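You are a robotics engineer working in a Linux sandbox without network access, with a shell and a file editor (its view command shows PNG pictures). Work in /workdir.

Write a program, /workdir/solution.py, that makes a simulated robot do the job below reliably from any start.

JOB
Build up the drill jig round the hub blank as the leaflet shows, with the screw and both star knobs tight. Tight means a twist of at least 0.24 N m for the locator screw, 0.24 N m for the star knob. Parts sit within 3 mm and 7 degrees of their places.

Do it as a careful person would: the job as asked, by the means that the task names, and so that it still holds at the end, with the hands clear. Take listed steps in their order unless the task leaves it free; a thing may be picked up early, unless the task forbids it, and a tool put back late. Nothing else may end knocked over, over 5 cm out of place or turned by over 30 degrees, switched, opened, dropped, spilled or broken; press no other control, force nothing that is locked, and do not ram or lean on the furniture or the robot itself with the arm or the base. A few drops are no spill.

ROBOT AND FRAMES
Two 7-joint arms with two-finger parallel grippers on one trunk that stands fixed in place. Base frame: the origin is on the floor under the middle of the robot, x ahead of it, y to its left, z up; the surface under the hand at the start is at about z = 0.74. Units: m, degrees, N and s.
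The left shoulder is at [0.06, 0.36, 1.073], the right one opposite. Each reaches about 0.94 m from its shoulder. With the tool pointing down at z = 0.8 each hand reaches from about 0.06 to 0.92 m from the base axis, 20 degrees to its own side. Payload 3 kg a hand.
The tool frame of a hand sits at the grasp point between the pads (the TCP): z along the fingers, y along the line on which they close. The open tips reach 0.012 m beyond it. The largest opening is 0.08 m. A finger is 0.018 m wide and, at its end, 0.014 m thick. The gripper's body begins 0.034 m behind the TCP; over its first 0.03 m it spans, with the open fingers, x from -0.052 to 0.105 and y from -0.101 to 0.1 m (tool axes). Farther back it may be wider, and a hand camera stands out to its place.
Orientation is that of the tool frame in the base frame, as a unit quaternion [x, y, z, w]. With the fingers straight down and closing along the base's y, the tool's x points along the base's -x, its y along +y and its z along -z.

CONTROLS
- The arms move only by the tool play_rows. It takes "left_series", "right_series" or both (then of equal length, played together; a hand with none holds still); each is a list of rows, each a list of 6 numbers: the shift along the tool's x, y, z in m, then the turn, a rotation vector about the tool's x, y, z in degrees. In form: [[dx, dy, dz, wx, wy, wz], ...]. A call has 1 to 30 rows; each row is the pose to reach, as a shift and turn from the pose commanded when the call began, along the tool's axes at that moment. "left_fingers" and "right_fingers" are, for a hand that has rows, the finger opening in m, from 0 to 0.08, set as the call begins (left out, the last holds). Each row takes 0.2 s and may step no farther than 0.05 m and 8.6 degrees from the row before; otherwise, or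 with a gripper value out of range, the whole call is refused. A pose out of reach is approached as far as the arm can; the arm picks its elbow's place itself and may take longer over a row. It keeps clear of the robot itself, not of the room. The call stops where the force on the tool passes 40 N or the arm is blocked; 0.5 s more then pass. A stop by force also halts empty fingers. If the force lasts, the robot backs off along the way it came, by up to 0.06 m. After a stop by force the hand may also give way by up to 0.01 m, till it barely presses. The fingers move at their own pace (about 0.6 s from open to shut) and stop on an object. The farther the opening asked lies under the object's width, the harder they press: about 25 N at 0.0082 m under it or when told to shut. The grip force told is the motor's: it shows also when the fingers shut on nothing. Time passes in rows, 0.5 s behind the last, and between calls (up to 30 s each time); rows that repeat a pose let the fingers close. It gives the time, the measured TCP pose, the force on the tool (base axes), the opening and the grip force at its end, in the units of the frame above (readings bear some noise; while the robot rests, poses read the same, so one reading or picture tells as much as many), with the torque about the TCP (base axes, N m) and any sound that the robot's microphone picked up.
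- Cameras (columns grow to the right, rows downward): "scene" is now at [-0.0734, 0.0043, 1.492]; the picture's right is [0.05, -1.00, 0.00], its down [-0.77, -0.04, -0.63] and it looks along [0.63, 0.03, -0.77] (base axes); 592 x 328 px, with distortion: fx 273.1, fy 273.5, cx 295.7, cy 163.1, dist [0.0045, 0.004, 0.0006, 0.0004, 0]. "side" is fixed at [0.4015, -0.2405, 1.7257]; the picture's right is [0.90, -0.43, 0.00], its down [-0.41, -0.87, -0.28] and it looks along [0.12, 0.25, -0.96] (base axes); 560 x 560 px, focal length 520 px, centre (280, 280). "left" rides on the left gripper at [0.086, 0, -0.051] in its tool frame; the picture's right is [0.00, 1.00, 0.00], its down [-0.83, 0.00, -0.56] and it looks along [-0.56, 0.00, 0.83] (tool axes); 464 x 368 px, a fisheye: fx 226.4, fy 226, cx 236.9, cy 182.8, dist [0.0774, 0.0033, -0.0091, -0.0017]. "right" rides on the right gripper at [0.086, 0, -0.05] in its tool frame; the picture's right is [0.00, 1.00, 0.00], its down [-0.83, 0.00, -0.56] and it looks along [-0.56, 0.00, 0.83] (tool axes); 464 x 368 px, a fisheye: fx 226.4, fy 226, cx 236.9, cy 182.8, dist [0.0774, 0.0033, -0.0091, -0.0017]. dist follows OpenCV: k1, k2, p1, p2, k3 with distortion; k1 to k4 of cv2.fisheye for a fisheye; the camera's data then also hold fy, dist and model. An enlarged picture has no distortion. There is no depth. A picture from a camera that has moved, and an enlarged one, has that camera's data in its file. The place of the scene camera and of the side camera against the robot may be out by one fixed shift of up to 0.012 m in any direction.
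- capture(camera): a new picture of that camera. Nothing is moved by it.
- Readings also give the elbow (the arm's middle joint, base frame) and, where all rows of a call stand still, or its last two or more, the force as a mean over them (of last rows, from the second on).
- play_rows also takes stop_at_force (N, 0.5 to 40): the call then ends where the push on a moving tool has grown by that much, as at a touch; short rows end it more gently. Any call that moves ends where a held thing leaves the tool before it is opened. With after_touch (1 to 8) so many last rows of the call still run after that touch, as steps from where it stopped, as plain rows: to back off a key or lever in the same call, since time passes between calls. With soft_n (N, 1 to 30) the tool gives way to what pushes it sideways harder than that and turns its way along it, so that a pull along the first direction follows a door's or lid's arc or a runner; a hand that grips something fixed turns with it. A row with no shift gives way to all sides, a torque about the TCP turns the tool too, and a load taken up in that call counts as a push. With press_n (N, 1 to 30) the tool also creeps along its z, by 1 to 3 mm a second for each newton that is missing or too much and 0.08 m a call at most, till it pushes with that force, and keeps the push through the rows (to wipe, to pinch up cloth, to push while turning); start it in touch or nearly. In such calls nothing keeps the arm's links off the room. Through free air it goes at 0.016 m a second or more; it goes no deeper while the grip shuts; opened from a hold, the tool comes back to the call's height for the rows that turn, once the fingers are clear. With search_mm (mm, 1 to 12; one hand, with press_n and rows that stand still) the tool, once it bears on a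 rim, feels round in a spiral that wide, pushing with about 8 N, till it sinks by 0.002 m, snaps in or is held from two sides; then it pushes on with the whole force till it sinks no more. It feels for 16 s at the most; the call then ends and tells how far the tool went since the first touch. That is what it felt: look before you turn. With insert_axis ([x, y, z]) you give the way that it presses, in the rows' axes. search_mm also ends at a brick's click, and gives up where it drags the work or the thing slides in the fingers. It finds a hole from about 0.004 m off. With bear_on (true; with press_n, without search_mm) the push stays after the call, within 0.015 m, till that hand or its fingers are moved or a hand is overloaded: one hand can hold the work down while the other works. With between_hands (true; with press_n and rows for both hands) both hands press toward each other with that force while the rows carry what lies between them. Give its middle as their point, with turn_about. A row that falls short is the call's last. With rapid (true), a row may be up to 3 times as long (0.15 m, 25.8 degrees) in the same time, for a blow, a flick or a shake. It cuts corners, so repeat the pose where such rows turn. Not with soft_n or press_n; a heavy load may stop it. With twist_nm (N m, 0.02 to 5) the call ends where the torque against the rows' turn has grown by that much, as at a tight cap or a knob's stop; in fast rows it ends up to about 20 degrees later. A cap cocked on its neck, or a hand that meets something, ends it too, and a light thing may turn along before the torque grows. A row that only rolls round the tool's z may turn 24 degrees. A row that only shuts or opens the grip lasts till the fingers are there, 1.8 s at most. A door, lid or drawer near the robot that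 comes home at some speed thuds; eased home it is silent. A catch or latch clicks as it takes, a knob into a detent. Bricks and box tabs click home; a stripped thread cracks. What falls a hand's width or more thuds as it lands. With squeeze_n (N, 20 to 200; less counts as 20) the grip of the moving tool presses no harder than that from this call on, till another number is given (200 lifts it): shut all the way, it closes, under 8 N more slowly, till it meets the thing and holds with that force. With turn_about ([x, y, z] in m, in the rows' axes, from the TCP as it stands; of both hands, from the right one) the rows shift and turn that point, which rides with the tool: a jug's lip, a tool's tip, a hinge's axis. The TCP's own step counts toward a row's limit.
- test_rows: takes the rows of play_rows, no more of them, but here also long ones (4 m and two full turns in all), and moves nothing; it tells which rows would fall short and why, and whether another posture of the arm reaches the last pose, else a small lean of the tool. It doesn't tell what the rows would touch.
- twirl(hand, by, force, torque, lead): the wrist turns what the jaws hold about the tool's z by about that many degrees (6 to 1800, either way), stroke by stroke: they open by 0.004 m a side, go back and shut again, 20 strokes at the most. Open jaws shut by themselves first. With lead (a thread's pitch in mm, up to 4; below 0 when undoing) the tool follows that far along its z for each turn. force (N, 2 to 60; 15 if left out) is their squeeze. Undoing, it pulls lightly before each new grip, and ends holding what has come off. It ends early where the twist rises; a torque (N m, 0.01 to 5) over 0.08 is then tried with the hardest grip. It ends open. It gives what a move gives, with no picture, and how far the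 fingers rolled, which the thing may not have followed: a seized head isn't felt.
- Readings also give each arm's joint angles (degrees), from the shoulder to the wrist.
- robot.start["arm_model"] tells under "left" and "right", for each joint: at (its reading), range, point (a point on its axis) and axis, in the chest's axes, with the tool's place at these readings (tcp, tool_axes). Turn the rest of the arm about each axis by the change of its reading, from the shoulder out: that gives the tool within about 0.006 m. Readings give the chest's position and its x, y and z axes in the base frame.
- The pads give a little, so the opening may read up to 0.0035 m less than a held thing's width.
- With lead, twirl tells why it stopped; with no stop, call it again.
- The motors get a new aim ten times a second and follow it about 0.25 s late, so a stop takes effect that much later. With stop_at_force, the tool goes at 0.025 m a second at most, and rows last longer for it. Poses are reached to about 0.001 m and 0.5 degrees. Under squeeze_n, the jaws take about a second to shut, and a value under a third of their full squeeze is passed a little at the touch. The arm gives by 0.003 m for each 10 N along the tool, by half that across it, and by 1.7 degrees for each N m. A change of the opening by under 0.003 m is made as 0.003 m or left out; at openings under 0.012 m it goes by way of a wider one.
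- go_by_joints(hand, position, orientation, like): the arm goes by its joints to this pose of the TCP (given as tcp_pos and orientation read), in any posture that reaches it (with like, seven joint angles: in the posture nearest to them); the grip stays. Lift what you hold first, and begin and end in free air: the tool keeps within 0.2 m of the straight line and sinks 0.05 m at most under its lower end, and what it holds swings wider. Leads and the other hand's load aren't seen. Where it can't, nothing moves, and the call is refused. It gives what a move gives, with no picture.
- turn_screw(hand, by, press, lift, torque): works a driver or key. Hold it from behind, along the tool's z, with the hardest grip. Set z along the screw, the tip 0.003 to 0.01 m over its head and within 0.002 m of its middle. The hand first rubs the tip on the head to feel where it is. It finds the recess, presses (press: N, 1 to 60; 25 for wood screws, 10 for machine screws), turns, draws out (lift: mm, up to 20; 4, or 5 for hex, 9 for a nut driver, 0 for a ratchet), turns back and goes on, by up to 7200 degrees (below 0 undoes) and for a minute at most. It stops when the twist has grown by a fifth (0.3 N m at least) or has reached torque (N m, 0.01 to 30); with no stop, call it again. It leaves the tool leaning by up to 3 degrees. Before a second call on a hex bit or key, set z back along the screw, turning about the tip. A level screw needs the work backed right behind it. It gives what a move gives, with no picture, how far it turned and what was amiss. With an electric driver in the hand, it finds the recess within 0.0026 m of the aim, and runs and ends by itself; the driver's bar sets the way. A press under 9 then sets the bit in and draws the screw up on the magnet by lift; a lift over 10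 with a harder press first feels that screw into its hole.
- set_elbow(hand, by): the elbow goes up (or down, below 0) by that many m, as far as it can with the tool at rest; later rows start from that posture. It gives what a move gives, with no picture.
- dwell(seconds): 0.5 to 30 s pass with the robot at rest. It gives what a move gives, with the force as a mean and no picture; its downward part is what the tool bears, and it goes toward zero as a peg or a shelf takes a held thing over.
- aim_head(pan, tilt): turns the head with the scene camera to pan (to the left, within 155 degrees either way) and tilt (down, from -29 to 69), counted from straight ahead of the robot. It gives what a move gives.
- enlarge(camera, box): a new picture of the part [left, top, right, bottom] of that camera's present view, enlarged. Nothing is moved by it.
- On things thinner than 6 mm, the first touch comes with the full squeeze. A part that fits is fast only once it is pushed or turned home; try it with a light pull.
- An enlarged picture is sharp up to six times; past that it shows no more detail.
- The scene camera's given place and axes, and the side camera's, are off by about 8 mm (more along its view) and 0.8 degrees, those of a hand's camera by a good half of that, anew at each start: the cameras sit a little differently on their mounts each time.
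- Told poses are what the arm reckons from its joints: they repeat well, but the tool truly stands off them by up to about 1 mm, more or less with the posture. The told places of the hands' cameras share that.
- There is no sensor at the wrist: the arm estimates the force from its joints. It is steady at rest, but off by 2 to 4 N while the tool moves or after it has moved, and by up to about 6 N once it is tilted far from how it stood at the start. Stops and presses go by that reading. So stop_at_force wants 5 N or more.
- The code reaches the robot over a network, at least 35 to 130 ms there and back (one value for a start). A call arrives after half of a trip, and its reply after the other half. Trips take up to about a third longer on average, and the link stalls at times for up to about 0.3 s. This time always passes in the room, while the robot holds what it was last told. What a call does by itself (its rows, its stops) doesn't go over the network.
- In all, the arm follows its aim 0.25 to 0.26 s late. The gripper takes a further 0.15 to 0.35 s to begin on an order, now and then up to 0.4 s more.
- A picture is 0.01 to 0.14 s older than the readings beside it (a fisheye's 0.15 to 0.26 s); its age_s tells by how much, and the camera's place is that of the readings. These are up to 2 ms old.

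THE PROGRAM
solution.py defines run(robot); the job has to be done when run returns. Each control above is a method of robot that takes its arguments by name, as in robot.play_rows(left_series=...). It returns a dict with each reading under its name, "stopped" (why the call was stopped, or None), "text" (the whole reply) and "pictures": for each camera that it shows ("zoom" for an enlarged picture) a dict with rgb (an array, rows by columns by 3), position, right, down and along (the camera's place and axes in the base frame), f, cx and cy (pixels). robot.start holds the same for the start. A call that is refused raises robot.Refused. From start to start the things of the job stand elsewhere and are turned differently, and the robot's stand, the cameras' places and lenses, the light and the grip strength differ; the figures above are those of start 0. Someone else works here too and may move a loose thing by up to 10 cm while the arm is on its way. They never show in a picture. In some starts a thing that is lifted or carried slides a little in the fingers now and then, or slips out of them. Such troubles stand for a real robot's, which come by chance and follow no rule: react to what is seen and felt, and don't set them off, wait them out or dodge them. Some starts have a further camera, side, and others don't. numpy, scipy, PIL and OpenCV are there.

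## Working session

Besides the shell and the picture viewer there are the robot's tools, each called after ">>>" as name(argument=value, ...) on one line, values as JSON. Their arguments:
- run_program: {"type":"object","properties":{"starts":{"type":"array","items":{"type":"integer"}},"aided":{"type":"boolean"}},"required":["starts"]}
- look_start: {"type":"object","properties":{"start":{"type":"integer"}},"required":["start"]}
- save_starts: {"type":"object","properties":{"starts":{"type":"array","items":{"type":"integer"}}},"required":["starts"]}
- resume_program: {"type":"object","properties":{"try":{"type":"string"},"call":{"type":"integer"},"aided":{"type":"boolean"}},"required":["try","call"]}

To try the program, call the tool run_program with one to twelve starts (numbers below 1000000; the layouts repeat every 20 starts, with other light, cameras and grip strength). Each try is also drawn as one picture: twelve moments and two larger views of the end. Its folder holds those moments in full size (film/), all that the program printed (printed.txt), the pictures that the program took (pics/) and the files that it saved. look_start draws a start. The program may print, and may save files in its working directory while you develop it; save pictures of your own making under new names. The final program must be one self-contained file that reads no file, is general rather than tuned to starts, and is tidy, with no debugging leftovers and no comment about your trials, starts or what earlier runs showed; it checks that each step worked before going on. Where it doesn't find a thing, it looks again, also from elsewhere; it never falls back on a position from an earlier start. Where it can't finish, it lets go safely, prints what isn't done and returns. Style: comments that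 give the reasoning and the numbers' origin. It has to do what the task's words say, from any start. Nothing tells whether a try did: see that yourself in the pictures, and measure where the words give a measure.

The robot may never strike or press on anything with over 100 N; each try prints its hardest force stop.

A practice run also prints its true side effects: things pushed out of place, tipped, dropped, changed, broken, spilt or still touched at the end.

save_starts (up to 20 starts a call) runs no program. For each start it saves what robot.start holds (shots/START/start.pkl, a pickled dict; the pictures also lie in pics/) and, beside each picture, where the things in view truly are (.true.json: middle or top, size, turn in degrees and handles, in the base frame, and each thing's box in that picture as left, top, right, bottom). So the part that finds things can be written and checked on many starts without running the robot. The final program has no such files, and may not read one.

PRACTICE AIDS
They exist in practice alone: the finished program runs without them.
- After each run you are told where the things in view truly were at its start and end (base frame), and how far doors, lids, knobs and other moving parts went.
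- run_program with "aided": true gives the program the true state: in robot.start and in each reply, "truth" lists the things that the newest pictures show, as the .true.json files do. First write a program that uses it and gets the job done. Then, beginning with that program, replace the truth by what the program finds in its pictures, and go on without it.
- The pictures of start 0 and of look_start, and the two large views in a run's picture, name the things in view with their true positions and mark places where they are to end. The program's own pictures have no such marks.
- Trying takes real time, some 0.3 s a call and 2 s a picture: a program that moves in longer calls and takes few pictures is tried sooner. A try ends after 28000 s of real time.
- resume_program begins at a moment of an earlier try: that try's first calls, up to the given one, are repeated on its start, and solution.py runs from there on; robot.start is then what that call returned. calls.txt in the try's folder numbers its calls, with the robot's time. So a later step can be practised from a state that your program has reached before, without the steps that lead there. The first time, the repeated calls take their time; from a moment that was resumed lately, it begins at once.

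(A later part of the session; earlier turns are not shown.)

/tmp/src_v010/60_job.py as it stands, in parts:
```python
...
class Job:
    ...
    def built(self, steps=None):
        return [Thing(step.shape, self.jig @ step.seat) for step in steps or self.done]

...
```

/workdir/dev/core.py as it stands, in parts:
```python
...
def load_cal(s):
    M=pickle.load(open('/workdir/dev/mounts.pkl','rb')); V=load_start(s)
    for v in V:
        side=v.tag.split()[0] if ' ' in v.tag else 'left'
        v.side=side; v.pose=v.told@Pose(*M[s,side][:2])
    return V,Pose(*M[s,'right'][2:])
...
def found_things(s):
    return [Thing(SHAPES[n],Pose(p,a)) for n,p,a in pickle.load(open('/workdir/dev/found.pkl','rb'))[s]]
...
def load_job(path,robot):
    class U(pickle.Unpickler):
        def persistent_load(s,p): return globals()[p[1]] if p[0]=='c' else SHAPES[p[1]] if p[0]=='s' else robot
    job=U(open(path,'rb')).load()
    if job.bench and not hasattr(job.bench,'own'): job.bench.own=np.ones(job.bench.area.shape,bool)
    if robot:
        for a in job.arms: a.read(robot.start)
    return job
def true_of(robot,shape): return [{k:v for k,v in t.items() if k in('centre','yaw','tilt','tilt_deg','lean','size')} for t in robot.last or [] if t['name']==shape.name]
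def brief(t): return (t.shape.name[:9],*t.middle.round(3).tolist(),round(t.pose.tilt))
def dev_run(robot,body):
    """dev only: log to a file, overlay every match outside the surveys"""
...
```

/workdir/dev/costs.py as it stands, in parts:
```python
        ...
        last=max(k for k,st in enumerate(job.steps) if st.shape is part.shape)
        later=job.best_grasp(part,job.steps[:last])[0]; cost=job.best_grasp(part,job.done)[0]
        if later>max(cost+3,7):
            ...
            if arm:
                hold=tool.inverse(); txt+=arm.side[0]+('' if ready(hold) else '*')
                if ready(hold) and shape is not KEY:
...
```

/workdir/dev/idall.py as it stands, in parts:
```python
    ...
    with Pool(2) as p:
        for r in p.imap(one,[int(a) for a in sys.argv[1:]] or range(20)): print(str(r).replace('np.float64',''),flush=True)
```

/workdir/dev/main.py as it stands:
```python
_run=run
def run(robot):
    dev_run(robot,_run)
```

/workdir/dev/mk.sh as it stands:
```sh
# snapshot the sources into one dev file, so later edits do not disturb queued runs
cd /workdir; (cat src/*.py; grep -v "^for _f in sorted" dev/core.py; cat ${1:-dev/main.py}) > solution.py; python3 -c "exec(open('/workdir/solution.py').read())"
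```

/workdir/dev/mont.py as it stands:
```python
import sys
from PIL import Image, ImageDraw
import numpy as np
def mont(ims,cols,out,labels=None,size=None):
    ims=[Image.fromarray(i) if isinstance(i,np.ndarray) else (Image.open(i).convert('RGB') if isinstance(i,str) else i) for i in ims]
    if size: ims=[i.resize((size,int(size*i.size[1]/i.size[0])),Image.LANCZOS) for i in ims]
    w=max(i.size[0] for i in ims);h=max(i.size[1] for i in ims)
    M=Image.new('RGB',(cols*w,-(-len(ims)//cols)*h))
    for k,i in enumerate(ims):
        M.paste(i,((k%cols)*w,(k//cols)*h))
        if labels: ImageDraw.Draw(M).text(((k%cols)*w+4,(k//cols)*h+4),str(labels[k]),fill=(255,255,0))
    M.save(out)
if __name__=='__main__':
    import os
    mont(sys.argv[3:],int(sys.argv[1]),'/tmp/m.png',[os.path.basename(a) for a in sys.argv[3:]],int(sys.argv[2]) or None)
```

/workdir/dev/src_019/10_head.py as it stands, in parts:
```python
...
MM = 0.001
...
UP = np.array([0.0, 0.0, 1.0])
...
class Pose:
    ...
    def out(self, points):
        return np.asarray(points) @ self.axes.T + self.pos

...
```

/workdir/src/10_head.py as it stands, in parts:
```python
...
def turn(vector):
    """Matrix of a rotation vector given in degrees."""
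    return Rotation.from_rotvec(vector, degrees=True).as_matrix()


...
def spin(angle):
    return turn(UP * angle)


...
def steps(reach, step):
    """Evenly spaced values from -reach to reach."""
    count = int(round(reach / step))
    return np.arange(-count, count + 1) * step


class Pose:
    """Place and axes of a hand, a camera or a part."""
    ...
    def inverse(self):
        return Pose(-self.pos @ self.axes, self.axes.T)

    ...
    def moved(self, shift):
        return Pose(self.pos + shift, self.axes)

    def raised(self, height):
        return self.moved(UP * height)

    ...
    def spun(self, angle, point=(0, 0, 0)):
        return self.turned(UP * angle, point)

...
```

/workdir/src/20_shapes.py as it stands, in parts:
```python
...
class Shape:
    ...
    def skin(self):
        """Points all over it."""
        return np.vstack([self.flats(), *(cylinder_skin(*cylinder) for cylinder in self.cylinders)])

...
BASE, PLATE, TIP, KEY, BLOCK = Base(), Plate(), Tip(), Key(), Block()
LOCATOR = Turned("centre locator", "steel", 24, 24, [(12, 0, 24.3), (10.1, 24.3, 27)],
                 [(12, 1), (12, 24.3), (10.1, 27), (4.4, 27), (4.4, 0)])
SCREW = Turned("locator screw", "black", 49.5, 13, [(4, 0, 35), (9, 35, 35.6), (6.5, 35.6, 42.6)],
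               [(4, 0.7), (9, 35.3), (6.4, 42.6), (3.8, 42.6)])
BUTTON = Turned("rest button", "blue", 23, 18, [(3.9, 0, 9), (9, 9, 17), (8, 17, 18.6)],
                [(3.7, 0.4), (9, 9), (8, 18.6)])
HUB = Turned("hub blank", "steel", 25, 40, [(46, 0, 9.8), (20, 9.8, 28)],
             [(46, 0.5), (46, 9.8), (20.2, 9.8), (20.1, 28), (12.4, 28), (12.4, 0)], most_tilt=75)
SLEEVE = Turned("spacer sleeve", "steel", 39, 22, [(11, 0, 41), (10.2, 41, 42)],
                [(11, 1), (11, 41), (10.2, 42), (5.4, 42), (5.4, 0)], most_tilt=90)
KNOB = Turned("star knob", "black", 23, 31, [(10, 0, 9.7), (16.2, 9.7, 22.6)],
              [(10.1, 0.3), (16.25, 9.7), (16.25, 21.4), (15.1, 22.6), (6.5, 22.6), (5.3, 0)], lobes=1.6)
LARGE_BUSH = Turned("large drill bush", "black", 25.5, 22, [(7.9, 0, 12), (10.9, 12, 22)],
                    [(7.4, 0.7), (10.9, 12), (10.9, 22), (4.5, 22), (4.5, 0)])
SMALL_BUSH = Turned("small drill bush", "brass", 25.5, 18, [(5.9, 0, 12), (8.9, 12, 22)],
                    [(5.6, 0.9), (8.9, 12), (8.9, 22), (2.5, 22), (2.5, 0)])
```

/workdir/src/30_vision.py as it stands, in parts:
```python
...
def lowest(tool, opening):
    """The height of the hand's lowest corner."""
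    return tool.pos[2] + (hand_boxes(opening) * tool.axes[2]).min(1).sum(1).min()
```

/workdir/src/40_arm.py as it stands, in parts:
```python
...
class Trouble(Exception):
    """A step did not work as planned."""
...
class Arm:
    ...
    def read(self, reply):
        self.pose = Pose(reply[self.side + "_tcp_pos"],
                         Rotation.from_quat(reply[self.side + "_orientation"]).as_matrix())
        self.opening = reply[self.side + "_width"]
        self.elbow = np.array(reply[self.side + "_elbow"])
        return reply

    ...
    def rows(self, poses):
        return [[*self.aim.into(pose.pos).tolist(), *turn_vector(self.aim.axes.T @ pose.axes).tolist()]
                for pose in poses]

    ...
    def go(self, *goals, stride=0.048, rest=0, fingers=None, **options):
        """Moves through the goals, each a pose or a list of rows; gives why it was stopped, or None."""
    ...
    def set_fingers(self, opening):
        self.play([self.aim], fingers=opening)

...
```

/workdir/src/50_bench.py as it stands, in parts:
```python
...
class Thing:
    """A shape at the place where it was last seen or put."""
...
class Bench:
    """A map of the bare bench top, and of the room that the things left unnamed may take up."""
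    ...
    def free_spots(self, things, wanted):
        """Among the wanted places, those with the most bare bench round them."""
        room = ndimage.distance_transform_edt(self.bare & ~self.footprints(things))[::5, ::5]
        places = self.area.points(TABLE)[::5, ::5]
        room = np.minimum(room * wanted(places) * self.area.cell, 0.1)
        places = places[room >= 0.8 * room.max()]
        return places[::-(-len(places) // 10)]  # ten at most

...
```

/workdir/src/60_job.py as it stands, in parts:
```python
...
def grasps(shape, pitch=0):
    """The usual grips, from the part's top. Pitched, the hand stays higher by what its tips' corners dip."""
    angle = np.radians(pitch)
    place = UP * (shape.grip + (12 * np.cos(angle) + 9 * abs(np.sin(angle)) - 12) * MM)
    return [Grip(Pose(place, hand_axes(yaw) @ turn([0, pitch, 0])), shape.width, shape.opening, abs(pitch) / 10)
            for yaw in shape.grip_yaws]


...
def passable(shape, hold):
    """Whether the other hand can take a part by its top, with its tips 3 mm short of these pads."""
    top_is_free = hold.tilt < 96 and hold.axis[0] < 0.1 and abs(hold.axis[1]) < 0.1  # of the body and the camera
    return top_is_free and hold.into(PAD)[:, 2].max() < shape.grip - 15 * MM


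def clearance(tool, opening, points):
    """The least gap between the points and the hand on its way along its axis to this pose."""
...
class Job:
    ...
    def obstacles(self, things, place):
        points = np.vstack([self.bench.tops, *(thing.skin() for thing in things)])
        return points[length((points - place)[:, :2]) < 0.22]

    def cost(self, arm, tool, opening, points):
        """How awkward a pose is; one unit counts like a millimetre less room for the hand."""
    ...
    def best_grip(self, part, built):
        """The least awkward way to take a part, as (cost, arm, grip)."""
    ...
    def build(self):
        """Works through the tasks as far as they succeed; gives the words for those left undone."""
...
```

```bash
cd /workdir && sed -i 's/best_grasp/best_grip/g; s/hold=tool.inverse()/tool=tool.tool; hold=tool.inverse()/' dev/costs.py && cat > dev/tp.py <<'EOF'
exec(open('/workdir/dev/core.py').read())
import time
from scipy.spatial import ConvexHull
job=load_job('/workdir/runs/019_start406/state/266.pkl',None)
V,base=load_cal(6); V=[v for v in V if 'survey' in v.tag]
job.base.pose=base; job.done=job.steps[:1]; job.loose=found_things(6); job.bumps=[]
job.bench=Bench(V,base.pos,job.done+job.loose)
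spot=job.bench.free_spots(job.done+job.loose,lambda p:(p[...,0]<0.6)&(p[...,0]>0.42)&(abs(p[...,1])<0.3))[0]; print(spot)
for shape,tilts in ((LOCATOR,(90,180)),(SCREW,(82,180)),(BUTTON,(90,60,180)),(SLEEVE,(90,45)),(KNOB,(60,90,180)),(LARGE_BUSH,(76,90,180)),(SMALL_BUSH,(76,90,180)),(KEY,(87,60)),(HUB,(25,60)),(PLATE,(15,40))):
    for tilt in tilts:
        for yaw in (0,100,200):
            pose=Pose(spot,spin(yaw)@turn([tilt,0,0])); pose=pose.raised(job.floor-pose.out(shape.skin)[:,2].min())
            pose=pose.moved((spot-pose.out(UP*shape.height/2))*[1,1,0])
            part=Thing(shape,pose); t=time.time(); cost,arm,g=job.best_grip(part,job.done)
            print(f'{shape.name:17s} tilt {tilt:3d} yaw {yaw:3d} cost {cost:5.1f}',arm and f'{arm.side[0]} tool {(g.tool.pos/MM).round(1)} holdtilt {g.tool.tilt:.0f} w {g.width/MM:.1f} h {g.handicap:.1f} pass {passable(shape,g.tool.inverse())} low {(lowest(pose@g.tool,g.opening)-job.floor)/MM:.1f}',f'{time.time()-t:.1f}s',flush=True)
EOF
(OMP_NUM_THREADS=1 python3 dev/tp.py > /tmp/tp.txt 2>&1 &); OMP_NUM_THREADS=1 timeout 500 python3 dev/costs.py 0 1 2 3 4 5 6 7 8 9 10 11 12 13 14 15 16 17 18 19; cat /tmp/tp.txt
```

```text
0 ROOM large drill bush(3<10) locat:0l/0 screw:2l/0 key:0l butto:0r/4 butto:0r/18 butto:0l/8 blank:0l/0 sleev:0r/4 sleev:1l/3 plate:1l/1 knob:0r/1 knob:0r/0 bush:0r/0 bush:5r/1 bush:0r/2 bush:0l/2
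1 ROOM large drill bush(11<20) locat:0l/1 screw:0l/0 key:0l butto:0l/5 butto:1l/6 butto:1r/6 blank:0l/0 sleev:7l* sleev:8r* plate:1l/2 knob:0r/2 knob:1r/0 bush:0r/1 bush:9l* bush:0r/4 bush:8r*
2 locat:2r/0 screw:0l/1 key:1l butto:0r/4 butto:8r* butto:12l* blank:1l/1 sleev:0l/3 sleev:0r/3 plate:1l/3 knob:0r/1 knob:1r/0 bush:2r/1 bush:3r/1 bush:0r/3 bush:0r/2
3 ROOM small drill bush(3<10) locat:1l/0 screw:3l/0 key:0l butto:1r/5 butto:2r/18 butto:5r/6 blank:0l/0 sleev:0r/5 sleev:0l/3 plate:1l/1 knob:2r/2 knob:4l/0 bush:0r/1 bush:0r/1 bush:0r/3 bush:0r/2
4 locat:0l/0 screw:3r/0 key:0l butto:0r/3 butto:1r/8 butto:6r/6 blank:0l/0 sleev:0r/3 sleev:1r/3 plate:1l/1 knob:2r/0 knob:7l* bush:0r/1 bush:1r/1 bush:0r/2 bush:0l/2
5 locat:0l/0 screw:1r/0 key:0l butto:0r/4 butto:0l/6 butto:1r/6 blank:0l/0 sleev:0r/4 sleev:0r/3 plate:1l/1 knob:0l/0 knob:0r/0 bush:0l/0 bush:0r/1 bush:0l/2 bush:16l*
6 locat:0l/0 screw:0r/0 key:0r butto:0l/3 butto:2r/18 butto:2r/6 blank:0l/0 sleev:0r/5 sleev:0l/3 plate:1l/1 knob:1r/2 knob:3l/0 bush:0r/1 bush:6l/0 bush:0r/3 bush:1l/2
7 ROOM star knob(7<21) locat:1l/0 screw:0l/0 key:0r butto:0r/3 butto:0l/6 butto:1l/18 blank:0l/0 sleev:0r/3 sleev:1l/3 plate:1r/1 knob:0l/0 knob:1r/0 bush:0r/0 bush:2r/1 bush:0r/2 bush:0l/2
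8 ROOM large drill bush(1<14) locat:1r/0 screw:4l/0 key:0l butto:0l/3 butto:1r/18 butto:2r/6 blank:0l/0 sleev:0l/3 sleev:0r/3 plate:1r/1 knob:1l/0 knob:1l/0 bush:0r/0 bush:0r/1 bush:0l/2 bush:0r/2
9 locat:1l/0 screw:0l/0 key:0r butto:0r/3 butto:1l/6 butto:1r/6 blank:0l/0 sleev:0r/3 sleev:0r/3 plate:1r/1 knob:0r/0 knob:0r/0 bush:0r/0 bush:1r/1 bush:0l/2 bush:1r/2
10 locat:0r/0 screw:1l/0 key:0l butto:0l/3 butto:0l/6 butto:1l/8 blank:0l/0 sleev:0l/3 sleev:0l/3 plate:2l/1 knob:0r/1 knob:1l/0 bush:0l/0 bush:5r/0 bush:0r/2 bush:2r/2
11 ROOM star knob(2<11) locat:0r/0 screw:0r/0 key:1r butto:0l/3 butto:0r/18 butto:1l/8 blank:0l/0 sleev:0r/4 sleev:3r/3 plate:1r/1 knob:0l/0 knob:0r/0 bush:5r* bush:11l* bush:0r/2 bush:0l/2
12 ROOM small drill bush(7<39) locat:0l/2 screw:0l/1 key:0l butto:0r/4 butto:1r/8 butto:5r/6 blank:0l/1 sleev:0r/4 sleev:0r/3 plate:1l/3 knob:0r/1 knob:4r/0 bush:0r/1 bush:1r/1 bush:0r/3 bush:0l/3
13 ROOM large drill bush(1<10) locat:0r/0 screw:0l/0 key:0r butto:0r/3 butto:0r/18 butto:0r/6 blank:0l/0 sleev:0r/3 sleev:0r/3 plate:1r/1 knob:0l/0 knob:5r/0 bush:0r/0 bush:5r/0 bush:0r/2 bush:0r/2
14 ROOM small drill bush(1<14) locat:0l/0 screw:0r/0 key:0l butto:0r/3 butto:0r/18 butto:1l/18 blank:0l/0 sleev:0l/3 sleev:0l/3 plate:1r/1 knob:0l/0 knob:0r/0 bush:0l/0 bush:1r/1 bush:0r/2 bush:0l/2
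15 locat:1l/0 screw:0r/0 key:0l butto:0l/3 butto:0l/6 butto:1r/6 blank:0l/0 sleev:0r/3 sleev:0l/3 plate:1l/1 knob:1l/0 knob:1l/0 bush:0r/0 bush:1r/1 bush:0r/2 bush:6l*
16 ROOM star knob(1<34) locat:0l/0 screw:0l/0 key:0l butto:0l/3 butto:0r/18 butto:1l/8 blank:0l/0 sleev:0r/5 sleev:0r/3 plate:1l/1 knob:0r/2 knob:1r/0 bush:0r/0 bush:0l/0 bush:1r/3 bush:7l*
17 ROOM small drill bush(4<14) locat:0l/0 screw:1l/0 key:0r butto:0r/3 butto:0r/18 butto:3r/6 blank:0l/0 sleev:0l/3 sleev:0l/3 plate:1r/1 knob:0l/0 knob:1l/0 bush:0r/0 bush:0r/0 bush:0l/2 bush:0r/2
18 ROOM large drill bush(7<12) locat:0l/0 screw:0l/0 key:0l butto:0r/4 butto:1r/18 butto:2r/6 blank:0l/0 sleev:0l/3 sleev:0r/3 plate:1r/1 knob:0l/0 knob:6l* bush:0l/0 bush:0r/1 bush:0r/2 bush:0r/2
19 ROOM small drill bush(0<7) locat:0l/0 screw:0r/0 key:0l butto:0r/5 butto:0r/18 butto:9r* blank:0l/0 sleev:0r/5 sleev:0r/3 plate:1l/1 knob:0l/0 knob:4r/0 bush:0r/1 bush:0l/0 bush:0r/3 bush:0r/2
[ 0.4247 -0.2703  0.74  ]
centre locator    tilt  90 yaw   0 cost   2.6 l tool [ 0.  3. -2.] holdtilt 90 w 24.0 h 2.1 pass True low 3.0 3.1s
centre locator    tilt  90 yaw 100 cost   3.6 r tool [ 0.  6. -2.] holdtilt 90 w 24.0 h 2.8 pass True low 6.0 2.7s
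centre locator    tilt  90 yaw 200 cost   3.7 r tool [ 0.  6. -2.] holdtilt 90 w 24.0 h 2.8 pass True low 6.0 3.0s
centre locator    tilt 180 yaw   0 cost   1.9 r tool [ 0.  0. -4.] holdtilt 0 w 24.0 h 1.4 pass True low 19.0 5.2s
centre locator    tilt 180 yaw 100 cost   1.8 r tool [ 0.  0. -4.] holdtilt 0 w 24.0 h 1.4 pass True low 19.0 5.1s
centre locator    tilt 180 yaw 200 cost   2.0 r tool [ 0.  0. -4.] holdtilt 0 w 24.0 h 1.4 pass True low 19.0 5.1s
locator screw     tilt  82 yaw   0 cost   3.5 l tool [ 0.   9.  23.7] holdtilt 88 w 8.0 h 3.3 pass True low 2.9 3.0s
locator screw     tilt  82 yaw 100 cost   8.9 r tool [ 0.   9.  23.7] holdtilt 88 w 8.0 h 3.3 pass True low 2.9 3.5s
locator screw     tilt  82 yaw 200 cost   6.1 r tool [ 0.   9.  23.7] holdtilt 88 w 8.0 h 3.3 pass True low 2.9 3.4s
locator screw     tilt 180 yaw   0 cost   0.2 r tool [ 0.  0. 20.] holdtilt 0 w 8.0 h 0.1 pass True low 10.6 4.9s
locator screw     tilt 180 yaw 100 cost   0.2 r tool [ 0. -0. 20.] holdtilt 0 w 7.7 h 0.1 pass True low 10.6 5.0s
locator screw     tilt 180 yaw 200 cost   0.2 r tool [-0. -0. 20.] holdtilt 0 w 7.7 h 0.1 pass True low 10.6 4.6s
rest button       tilt  90 yaw   0 cost   3.2 l tool [ 0.  6. -2.] holdtilt 90 w 7.8 h 2.5 pass True low 3.0 1.4s
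rest button       tilt  90 yaw 100 cost   4.1 r tool [ 0.  9. -2.] holdtilt 90 w 7.8 h 3.2 pass True low 6.0 1.5s
rest button       tilt  90 yaw 200 cost   4.1 r tool [ 0.  9. -2.] holdtilt 90 w 7.8 h 3.2 pass True low 6.0 1.5s
rest button       tilt  60 yaw   0 cost  12.0 r tool [ 0.   2.6 19.5] holdtilt 120 w 18.0 h 0.9 pass False low 3.4 1.5s
rest button       tilt  60 yaw 100 cost  12.3 r tool [ 0.   2.6 19.5] holdtilt 120 w 18.0 h 0.9 pass False low 3.4 1.6s
rest button       tilt  60 yaw 200 cost   9.6 r tool [ 0.   0.  25.9] holdtilt 150 w 18.0 h 3.0 pass False low 1.4 1.4s
rest button       tilt 180 yaw   0 cost   1.8 r tool [-0.  0. -5.] holdtilt 0 w 7.5 h 1.7 pass True low 11.6 2.7s
rest button       tilt 180 yaw 100 cost   1.8 r tool [ 0.  0. -5.] holdtilt 0 w 7.8 h 1.7 pass True low 11.6 2.7s
rest button       tilt 180 yaw 200 cost   1.8 r tool [-0.  0. -5.] holdtilt 0 w 7.8 h 1.7 pass True low 11.6 2.7s
spacer sleeve     tilt  90 yaw   0 cost   1.8 l tool [0. 3. 0.] holdtilt 90 w 22.0 h 1.4 pass True low 2.0 4.0s
spacer sleeve     tilt  90 yaw 100 cost   2.6 r tool [ 0.  6. 14.] holdtilt 90 w 22.0 h 1.8 pass True low 5.0 4.0s
spacer sleeve     tilt  90 yaw 200 cost   1.9 r tool [ 0.  3. 14.] holdtilt 90 w 22.0 h 1.0 pass True low 2.0 4.1s
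spacer sleeve     tilt  45 yaw   0 cost   7.0 r tool [ 0.   0.  41.4] holdtilt 160 w 22.0 h 2.0 pass False low 12.9 3.2s
spacer sleeve     tilt  45 yaw 100 cost   5.6 r tool [ 0.  0. 39.] holdtilt 180 w 22.0 h 0.0 pass False low 13.6 3.1s
spacer sleeve     tilt  45 yaw 200 cost   5.2 r tool [ 0.   0.  40.4] holdtilt 170 w 22.0 h 1.0 pass False low 7.9 3.2s
star knob         tilt  60 yaw   0 cost  10.6 r tool [ 0.  0. 16.] holdtilt 120 w 30.8 h 0.1 pass False low 4.7 2.3s
star knob         tilt  60 yaw 100 cost  11.2 r tool [ 0.  0. 14.] holdtilt 120 w 30.8 h 0.0 pass False low 3.7 2.1s
star knob         tilt  60 yaw 200 cost  10.9 r tool [ 0.  0. 14.] holdtilt 120 w 30.8 h 0.0 pass False low 3.7 2.3s
star knob         tilt  90 yaw   0 cost   1.9 l tool [ 0.  0. -6.] holdtilt 90 w 20.0 h 1.4 pass True low 3.4 2.6s
star knob         tilt  90 yaw 100 cost   2.7 r tool [ 0.  0. -2.] holdtilt 90 w 20.0 h 1.3 pass True low 3.4 2.6s
star knob         tilt  90 yaw 200 cost   2.7 r tool [ 0.  0. -2.] holdtilt 90 w 20.0 h 1.3 pass True low 3.4 2.5s
star knob         tilt 180 yaw   0 cost   2.0 r tool [ 0.  0. -6.] holdtilt 0 w 20.0 h 1.4 pass True low 16.6 4.9s
star knob         tilt 180 yaw 100 cost   1.9 r tool [-0.  0. -6.] holdtilt 0 w 20.0 h 1.4 pass True low 16.6 5.0s
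star knob         tilt 180 yaw 200 cost   2.0 r tool [ 0.  0. -6.] holdtilt 0 w 20.0 h 1.4 pass True low 16.6 4.6s
large drill bush  tilt  76 yaw   0 cost  12.0 r tool [ 0.   5.8 15.5] holdtilt 104 w 21.8 h 1.5 pass False low 5.1 2.1s
large drill bush  tilt  76 yaw 100 cost   8.1 r tool [0.  9.  0.6] holdtilt 94 w 15.8 h 3.6 pass True low 3.2 2.0s
large drill bush  tilt  76 yaw 200 cost  11.0 r tool [0.  9.  0.6] holdtilt 94 w 15.8 h 3.6 pass True low 3.2 2.0s
large drill bush  tilt  90 yaw   0 cost   2.4 l tool [ 0.  3. -2.] holdtilt 90 w 15.8 h 1.8 pass True low 1.9 1.9s
large drill bush  tilt  90 yaw 100 cost   3.3 r tool [0. 6. 0.] holdtilt 90 w 15.8 h 2.5 pass True low 4.9 1.8s
large drill bush  tilt  90 yaw 200 cost   3.4 r tool [0. 6. 0.] holdtilt 90 w 15.8 h 2.5 pass True low 4.9 1.8s
large drill bush  tilt 180 yaw   0 cost   0.9 r tool [ 0.  0. -2.] holdtilt 0 w 15.8 h 0.4 pass True low 12.0 3.2s
large drill bush  tilt 180 yaw 100 cost   0.8 r tool [ 0.  0. -2.] holdtilt 0 w 15.7 h 0.4 pass True low 12.0 3.0s
large drill bush  tilt 180 yaw 200 cost   1.0 r tool [-0. -0. -2.] holdtilt 0 w 15.7 h 0.4 pass True low 12.0 3.0s
small drill bush  tilt  76 yaw   0 cost  12.2 r tool [ 0.   5.8 19.5] holdtilt 104 w 17.8 h 1.6 pass False low 4.1 1.7s
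small drill bush  tilt  76 yaw 100 cost   9.9 r tool [0.  9.  0.6] holdtilt 94 w 11.8 h 3.6 pass True low 1.2 1.5s
small drill bush  tilt  76 yaw 200 cost  11.7 r tool [ 0.   2.9 18.7] holdtilt 104 w 17.8 h 0.9 pass False low 1.1 1.6s
small drill bush  tilt  90 yaw   0 cost   3.2 l tool [ 0.  6. -2.] holdtilt 90 w 11.8 h 2.5 pass True low 2.9 1.5s
small drill bush  tilt  90 yaw 100 cost   4.1 r tool [0. 9. 0.] holdtilt 90 w 11.8 h 3.2 pass True low 5.9 1.5s
small drill bush  tilt  90 yaw 200 cost   4.1 r tool [0. 9. 0.] holdtilt 90 w 11.8 h 3.2 pass True low 5.9 1.5s
small drill bush  tilt 180 yaw   0 cost   0.4 r tool [ 0.  0. -2.] holdtilt 0 w 11.8 h 0.4 pass True low 12.0 2.6s
small drill bush  tilt 180 yaw 100 cost   0.4 r tool [ 0. -0. -2.] holdtilt 0 w 11.4 h 0.4 pass True low 12.0 2.6s
small drill bush  tilt 180 yaw 200 cost   0.5 r tool [ 0.  0. -2.] holdtilt 0 w 11.4 h 0.4 pass True low 12.0 2.5s
hex key           tilt  87 yaw   0 cost   4.3 l tool [ 0.   9.  36.5] holdtilt 93 w 6.0 h 3.9 pass True low 2.0 0.6s
hex key           tilt  87 yaw 100 cost   4.5 r tool [ 0.   9.  64.5] holdtilt 93 w 6.0 h 3.2 pass True low 3.5 0.6s
hex key           tilt  87 yaw 200 cost   4.0 r tool [ 0.   9.  64.5] holdtilt 93 w 6.0 h 3.2 pass True low 3.5 0.6s
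hex key           tilt  60 yaw   0 cost  11.5 r tool [ 0.  0. 64.] holdtilt 120 w 6.0 h 1.0 pass False low 19.6 0.7s
hex key           tilt  60 yaw 100 cost   6.6 l tool [ 0.  3. 64.] holdtilt 90 w 6.0 h 4.7 pass True low 19.3 0.7s
hex key           tilt  60 yaw 200 cost  11.8 r tool [ 0.  0. 64.] holdtilt 120 w 6.0 h 1.0 pass False low 19.6 0.7s
hub blank         tilt  25 yaw   0 cost   0.7 r tool [ 0.  0. 25.] holdtilt 180 w 40.0 h 0.0 pass False low 24.6 0.0s
hub blank         tilt  25 yaw 100 cost   0.7 r tool [ 0.  0. 25.] holdtilt 180 w 40.0 h 0.0 pass False low 14.7 0.0s
hub blank         tilt  25 yaw 200 cost   0.0 r tool [ 0.  0. 25.] holdtilt 180 w 40.0 h 0.0 pass False low 16.2 0.1s
hub blank         tilt  60 yaw   0 cost   7.1 r tool [ 0.   0.  27.4] holdtilt 160 w 40.0 h 2.0 pass False low 10.6 0.1s
hub blank         tilt  60 yaw 100 cost   6.9 r tool [ 0.   0.  27.4] holdtilt 160 w 40.0 h 2.0 pass False low 38.5 0.1s
hub blank         tilt  60 yaw 200 cost   6.3 r tool [ 0.   0.  27.4] holdtilt 160 w 40.0 h 2.0 pass False low 10.6 0.1s
bush plate        tilt  15 yaw   0 cost   1.0 r tool [ 0.  0. 30.] holdtilt 180 w 20.0 h 0.0 pass False low 32.4 0.0s
bush plate        tilt  15 yaw 100 cost   0.7 r tool [ 0.  0. 30.] holdtilt 180 w 20.0 h 0.0 pass False low 32.4 0.0s
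bush plate        tilt  15 yaw 200 cost   3.2 r tool [ 0.  0. 30.] holdtilt 180 w 20.0 h 0.0 pass False low 32.4 0.0s
bush plate        tilt  40 yaw   0 cost   7.8 r tool [ 0.   0.  32.9] holdtilt 150 w 20.0 h 3.0 pass False low 29.9 0.0s
bush plate        tilt  40 yaw 100 cost   0.7 r tool [ 0.  0. 30.] holdtilt 180 w 20.0 h 0.0 pass False low 40.0 0.0s
bush plate        tilt  40 yaw 200 cost   7.7 l tool [ 0.   0.  32.9] holdtilt 150 w 20.0 h 3.0 pass False low 29.9 0.0s
```

```bash
cd /workdir && cat > /tmp/b.py <<'EOF'
exec(open('/workdir/dev/core.py').read())
job=load_job('/workdir/runs/019_start406/state/266.pkl',None)
V,base=load_cal(0); V=[v for v in V if 'survey' in v.tag]
job.base.pose=base; job.done=job.steps[:4]; job.loose=found_things(0); job.bumps=[]
job.bench=Bench(V,base.pos,job.done[:1]+job.loose)
st=job.steps[4]; tool=grasps(BUTTON)[0].tool
print(base.pos,base.yaw)
for y in range(0,360,10):
    t=st.pose.spun(y)@tool
    print(y,[round(clearance(t,BUTTON.opening,th.skin())/MM,1) for th in job.done],round(clearance(t,BUTTON.opening,job.bench.tops)/MM,1),[round(job.cost(a,t,BUTTON.opening,job.obstacles(job.done+job.loose,t.pos)),1) for a in job.arms])
EOF
python3 /tmp/b.py | sed 's/np.float64//g'
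```

```text
[0.635  0.0095 0.7401] 0.1434429971149132
0 [(-10.0), (-2.1), (-1.0), (34.5)] 1000.0 [(35.2), (35.3)]
10 [(-3.1), (-3.2), (-3.3), (28.4)] 1000.0 [(22.0), (21.8)]
20 [(-2.8), (-3.9), (-4.4), (21.1)] 1000.0 [(24.5), (23.9)]
30 [(4.4), (-4.0), (-4.4), (15.2)] 1000.0 [(24.6), (23.7)]
40 [(-2.2), (-4.2), (-4.7), (15.6)] 1000.0 [(25.4), (24.2)]
50 [(-4.0), (-3.7), (-3.3), (18.4)] 1000.0 [(24.1), (22.5)]
60 [(-4.0), (-2.1), (-1.0), (19.4)] 1000.0 [(24.2), (22.3)]
70 [(-4.0), (1.2), (4.1), (18.4)] 1000.0 [(24.4), (22.2)]
80 [(-4.0), (5.6), (8.2), (15.7)] 1000.0 [inf, (22.0)]
90 [(-4.0), (8.7), (11.7), (14.7)] 1000.0 [inf, (22.2)]
100 [(-4.0), (11.3), (14.4), (21.2)] 1000.0 [inf, (22.3)]
110 [(-3.5), (13.0), (16.0), (28.3)] 1000.0 [inf, (21.6)]
120 [(-1.6), (14.8), (16.7), (34.5)] 1000.0 [inf, (17.9)]
130 [(-8.2), (13.2), (16.0), (38.4)] 1000.0 [inf, (31.3)]
140 [(-15.5), (11.3), (14.4), (38.4)] 1000.0 [(47.4), (45.9)]
150 [(-18.0), (8.7), (11.7), (38.4)] 1000.0 [(52.3), (51.2)]
160 [(-18.0), (5.6), (8.1), (38.4)] 1000.0 [(52.1), (51.3)]
170 [(-17.3), (1.2), (4.2), (38.4)] 1000.0 [(50.5), (50.1)]
180 [(-10.0), (-2.1), (-1.0), (34.5)] 1000.0 [(35.8), (35.7)]
190 [(-3.1), (-3.2), (-3.3), (28.4)] 1000.0 [(22.2), (22.4)]
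200 [(-2.8), (-3.9), (-4.4), (21.1)] 1000.0 [(24.3), (24.9)]
210 [(4.4), (-4.0), (-4.4), (15.2)] 1000.0 [(24.1), (25.0)]
220 [(-2.2), (-4.2), (-4.7), (15.6)] 1000.0 [(24.6), (25.8)]
230 [(-4.0), (-3.7), (-3.3), (18.4)] 1000.0 [(22.9), (24.5)]
240 [(-4.0), (-2.1), (-1.0), (19.4)] 1000.0 [(22.8), inf]
250 [(-4.0), (1.2), (4.1), (18.4)] 1000.0 [(22.6), inf]
260 [(-4.0), (5.6), (8.2), (15.7)] 1000.0 [(22.4), inf]
270 [(-4.0), (8.7), (11.7), (14.7)] 1000.0 [(22.3), inf]
280 [(2.9), (11.3), (14.4), (21.2)] 1000.0 [(8.3), inf]
290 [(4.3), (13.0), (16.0), (28.3)] 1000.0 [(5.8), inf]
300 [(-1.6), (14.8), (16.7), (34.5)] 1000.0 [(17.5), (19.6)]
310 [(-8.2), (13.2), (16.0), (38.4)] 1000.0 [(30.9), (32.6)]
320 [(-15.5), (11.3), (14.4), (38.4)] 1000.0 [(45.5), (47.0)]
330 [(-18.0), (8.7), (11.7), (38.4)] 1000.0 [(50.7), (51.8)]
340 [(-18.0), (5.6), (8.1), (38.4)] 1000.0 [(50.9), (51.7)]
350 [(-17.3), (1.2), (4.2), (38.4)] 1000.0 [(49.7), (50.1)]
```

```bash
cd /workdir && for r in runs/019_* runs/016_* runs/012_*; do echo $r $(grep -E "pick .*button" $r/log.txt | awk '{print $2}' | tr '\n' ' '); done; awk '/== fit rest button/{n++} n==2' runs/019_start406/log.txt | cut -c1-170 | head -40
```

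```text
runs/019_start216 left left right
runs/019_start316 left right left
runs/019_start404 right right right right
runs/019_start406 right right right
runs/016_start404 right right right
runs/016_start406
runs/016_start412
runs/016_start416
runs/012_start301
runs/012_start303
runs/012_start312
runs/012_start316
== fit rest button call 156 t 373.0 [-14. -41. -11. 159.  -8.  62. -19.] [38. 52. -4. 76.  5. 52. 32.]
   pick right rest button at [ 0.7926 -0.1834  0.7473] tilt 0 hand [-0.  0.  0. 60.] cost 1.6
   [88] look_closely fit 0.63 [([0.7933, -0.1821, 0.738], np.float64(-0.0))]
   [89] look_closely fit 0.35 [([0.8042, -0.1658, 0.7413], np.float64(-37.5))]
   [90] look_closely fit 0.26 [([0.8084, -0.1684, 0.747], np.float64(-60.1))]
   [91] look_closely fit 0.38 [([0.7961, -0.1763, 0.7566], np.float64(-0.0))]
   [92] close_in fit 0.55 [([0.7938, -0.1816, 0.738], np.float64(-0.0))]
   [93] close_in fit 0.67 [([0.7942, -0.1822, 0.7406], np.float64(-0.0))]
   seized [-0.0802  0.     23.1399] 179.7 0.0163
   [94] see_held fit 0.70 [([0.6142, 0.0903, 0.7928], np.float64(60.0))]
   [95] see_held fit 0.70 [([0.6143, 0.0902, 0.7929], np.float64(60.0))]
   [96] see_held fit 0.70 [([0.6141, 0.0902, 0.7929], np.float64(60.0))]
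   held [-0.4227  0.675  22.9848] 179.7 0.0161
   [97] see_host fit 0.83 [([0.6335, 0.0591, 0.7411], np.float64(0.1))]
   [98] see_held fit 0.64 [([0.615, 0.0907, 0.775], np.float64(60.0))]
   [99] see_held fit 0.65 [([0.6149, 0.0908, 0.7748], np.float64(60.0))]
   [100] see_held fit 0.65 [([0.6149, 0.0908, 0.7748], np.float64(60.0))]
   held [-0.4683  1.065  23.2939] 179.7 0.0161
   [101] see_host fit 0.78 [([0.6335, 0.059, 0.7411], np.float64(0.1))]
   down [ 0.5377 -0.2056  0.8159] [-0.9  0.3  0.3]
   [102] see_host fit 0.65 [([0.6332, 0.0592, 0.7409], np.float64(0.2))]
   [103] inspect fit 0.69 [([0.6151, 0.0908, 0.7524], np.float64(0.2))]
   [104] inspect fit 0.69 [([0.6153, 0.0907, 0.7526], np.float64(0.2))]
   seat [0.0529 0.5076 0.4645]
```

```bash
cd /workdir && cat > dev/lint.py <<'EOF'
import ast,sys,builtins,glob,symtable,re
src=open(sys.argv[1]).read() if len(sys.argv)>1 else ''.join(open(f).read() for f in sorted(glob.glob('/workdir/src/*.py')))
G={}; exec(compile(src,'all','exec'),G)
def walk(t):
    for s in t.get_symbols():
        if s.is_global() and s.get_name() not in G and not hasattr(builtins,s.get_name()): print('undefined',t.get_name(),s.get_name())
        if t.get_type()=='function' and s.is_local() and not s.is_referenced() and not s.is_free() and s.get_name() not in('_','self','.0') and not any(s.get_name() in [x.get_name() for x in c.get_symbols()] for c in t.get_children()): print('unused local',t.get_name(),s.get_name())
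    for c in t.get_children(): walk(c)
walk(symtable.symtable(src,'all','exec'))
tree=ast.parse(src)
used={n.attr for n in ast.walk(tree) if isinstance(n,ast.Attribute) and isinstance(n.ctx,ast.Load)}
names={n.id for n in ast.walk(tree) if isinstance(n,ast.Name) and isinstance(n.ctx,ast.Load)}
made={n.attr for n in ast.walk(tree) if isinstance(n,ast.Attribute) and isinstance(n.ctx,ast.Store)}|{n.name for n in ast.walk(tree) if isinstance(n,(ast.FunctionDef,ast.ClassDef))}
for c in ast.walk(tree):
    if isinstance(c,(ast.ClassDef,ast.Module)):
        for st in c.body:
            if isinstance(st,(ast.Assign,ast.AnnAssign)): made|={n.id for n in ast.walk(st) if isinstance(n,ast.Name) and isinstance(n.ctx,ast.Store)}
import numpy as np,cv2,itertools
from scipy import ndimage
from scipy.spatial.transform import Rotation
lib=set().union(*(dir(m) for m in (np,np.ndarray,cv2,ndimage,Rotation,list,dict,itertools,np.linalg,np.maximum,str)))
print('unknown attrs',sorted(used-made-lib))
print('never used',sorted(n for n in made-used-names if not n.startswith('__')))
print('long lines',[k+1 for k,l in enumerate(src.split('\n')) if len(l)>120],'lines',src.count('\n'))
EOF
python3 dev/lint.py
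cat > dev/inject.py <<'EOF'
PLAN={}   # dev only: shape name -> list of rows of the carry at which the fingers open (None: no drop)
def arm_injector(job,robot):
    c0=Job.carry
    def carry(j,arm,goal):
        todo=PLAN.get(arm.held.shape.name)
        if not todo or sys._getframe(1).f_code.co_name!='line_up': return c0(j,arm,goal)
        row=todo.pop(0)
        if row is None: return c0(j,arm,goal)
        def move(first,rows,goal,**k):
            del arm.move
            n=max(1,min(len(rows)-2,int(row*len(rows))))
            arm.move(first,rows[:n],stride=20*MM)
            name=arm.held.shape.name
            arm.go(rows[n:n+3],fingers=arm.held.shape.opening+4*MM,rest=3)
            print('   INJECTED drop of',name,'at',arm.pose.pos,'row',n,'of',len(rows))
            arm.go(arm.aim.raised(0.06)); arm.set_fingers(0)
            rep=robot.capture(camera=arm.side)
            print('   truth',[t for t in rep.get('truth',[]) if t['name']==name])
            raise Trouble('injected drop of the '+name)
        arm.move=move
        return c0(j,arm,goal)
    Job.carry=carry
def seed_of(robot): return int(abs(robot.start['left_tcp_pos'][0]*1e4+robot.start['right_tcp_pos'][1]*1e6))%100003
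EOF
cat > dev/x6.py <<'EOF'
exec(open('/workdir/dev/inject.py').read())
def body(robot):
    job=Job(robot); arm_injector(job,robot); rng=np.random.default_rng(seed_of(robot))
    for shape in [KEY]+[s.shape for s in job.steps[1:]]:
        PLAN.setdefault(shape.name,[]).extend([round(rng.uniform(0.1,0.85),2),None] if rng.random()<(0.5 if shape in (KEY,HUB,PLATE,SCREW,LOCATOR) else 0.3) else [None])
    print(PLAN)
    undone=job.build()
    print("Not done: " + "; ".join(undone) + "." if undone else "The jig is built.")
def run(robot): dev_run(robot,body)
EOF
sed -i "s/if k in('centre','yaw','tilt','tilt_deg','lean','size')/if k in('centre','yaw','tilt')/" dev/core.py
sh dev/mk.sh dev/x6.py
```

```text
unused local flanks low
unused local flanks high
unused local rectangle half
unused local rectangle height
unused local cylinder_skin centre
unused local curves eye
unused local curves radius
unused local pinch_yaws up
unused local curves eye
unused local slopes smooth
unused local search views
unused local search shape
unused local search slack
unused local paint_share paint
unused local paint_share points
unused local paint_share own
unused local genexpr side
unused local identify views
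unused local identify large
unused local __init__ strip
unused local grasps place
unused local best_pose points
unused local set_down bottom
unknown attrs ['Refused', '_replace', 'play_rows', 'set_elbow', 'setter', 'start', 'turn_screw', 'twirl', 'x']
never used []
long lines [] lines 1846
```

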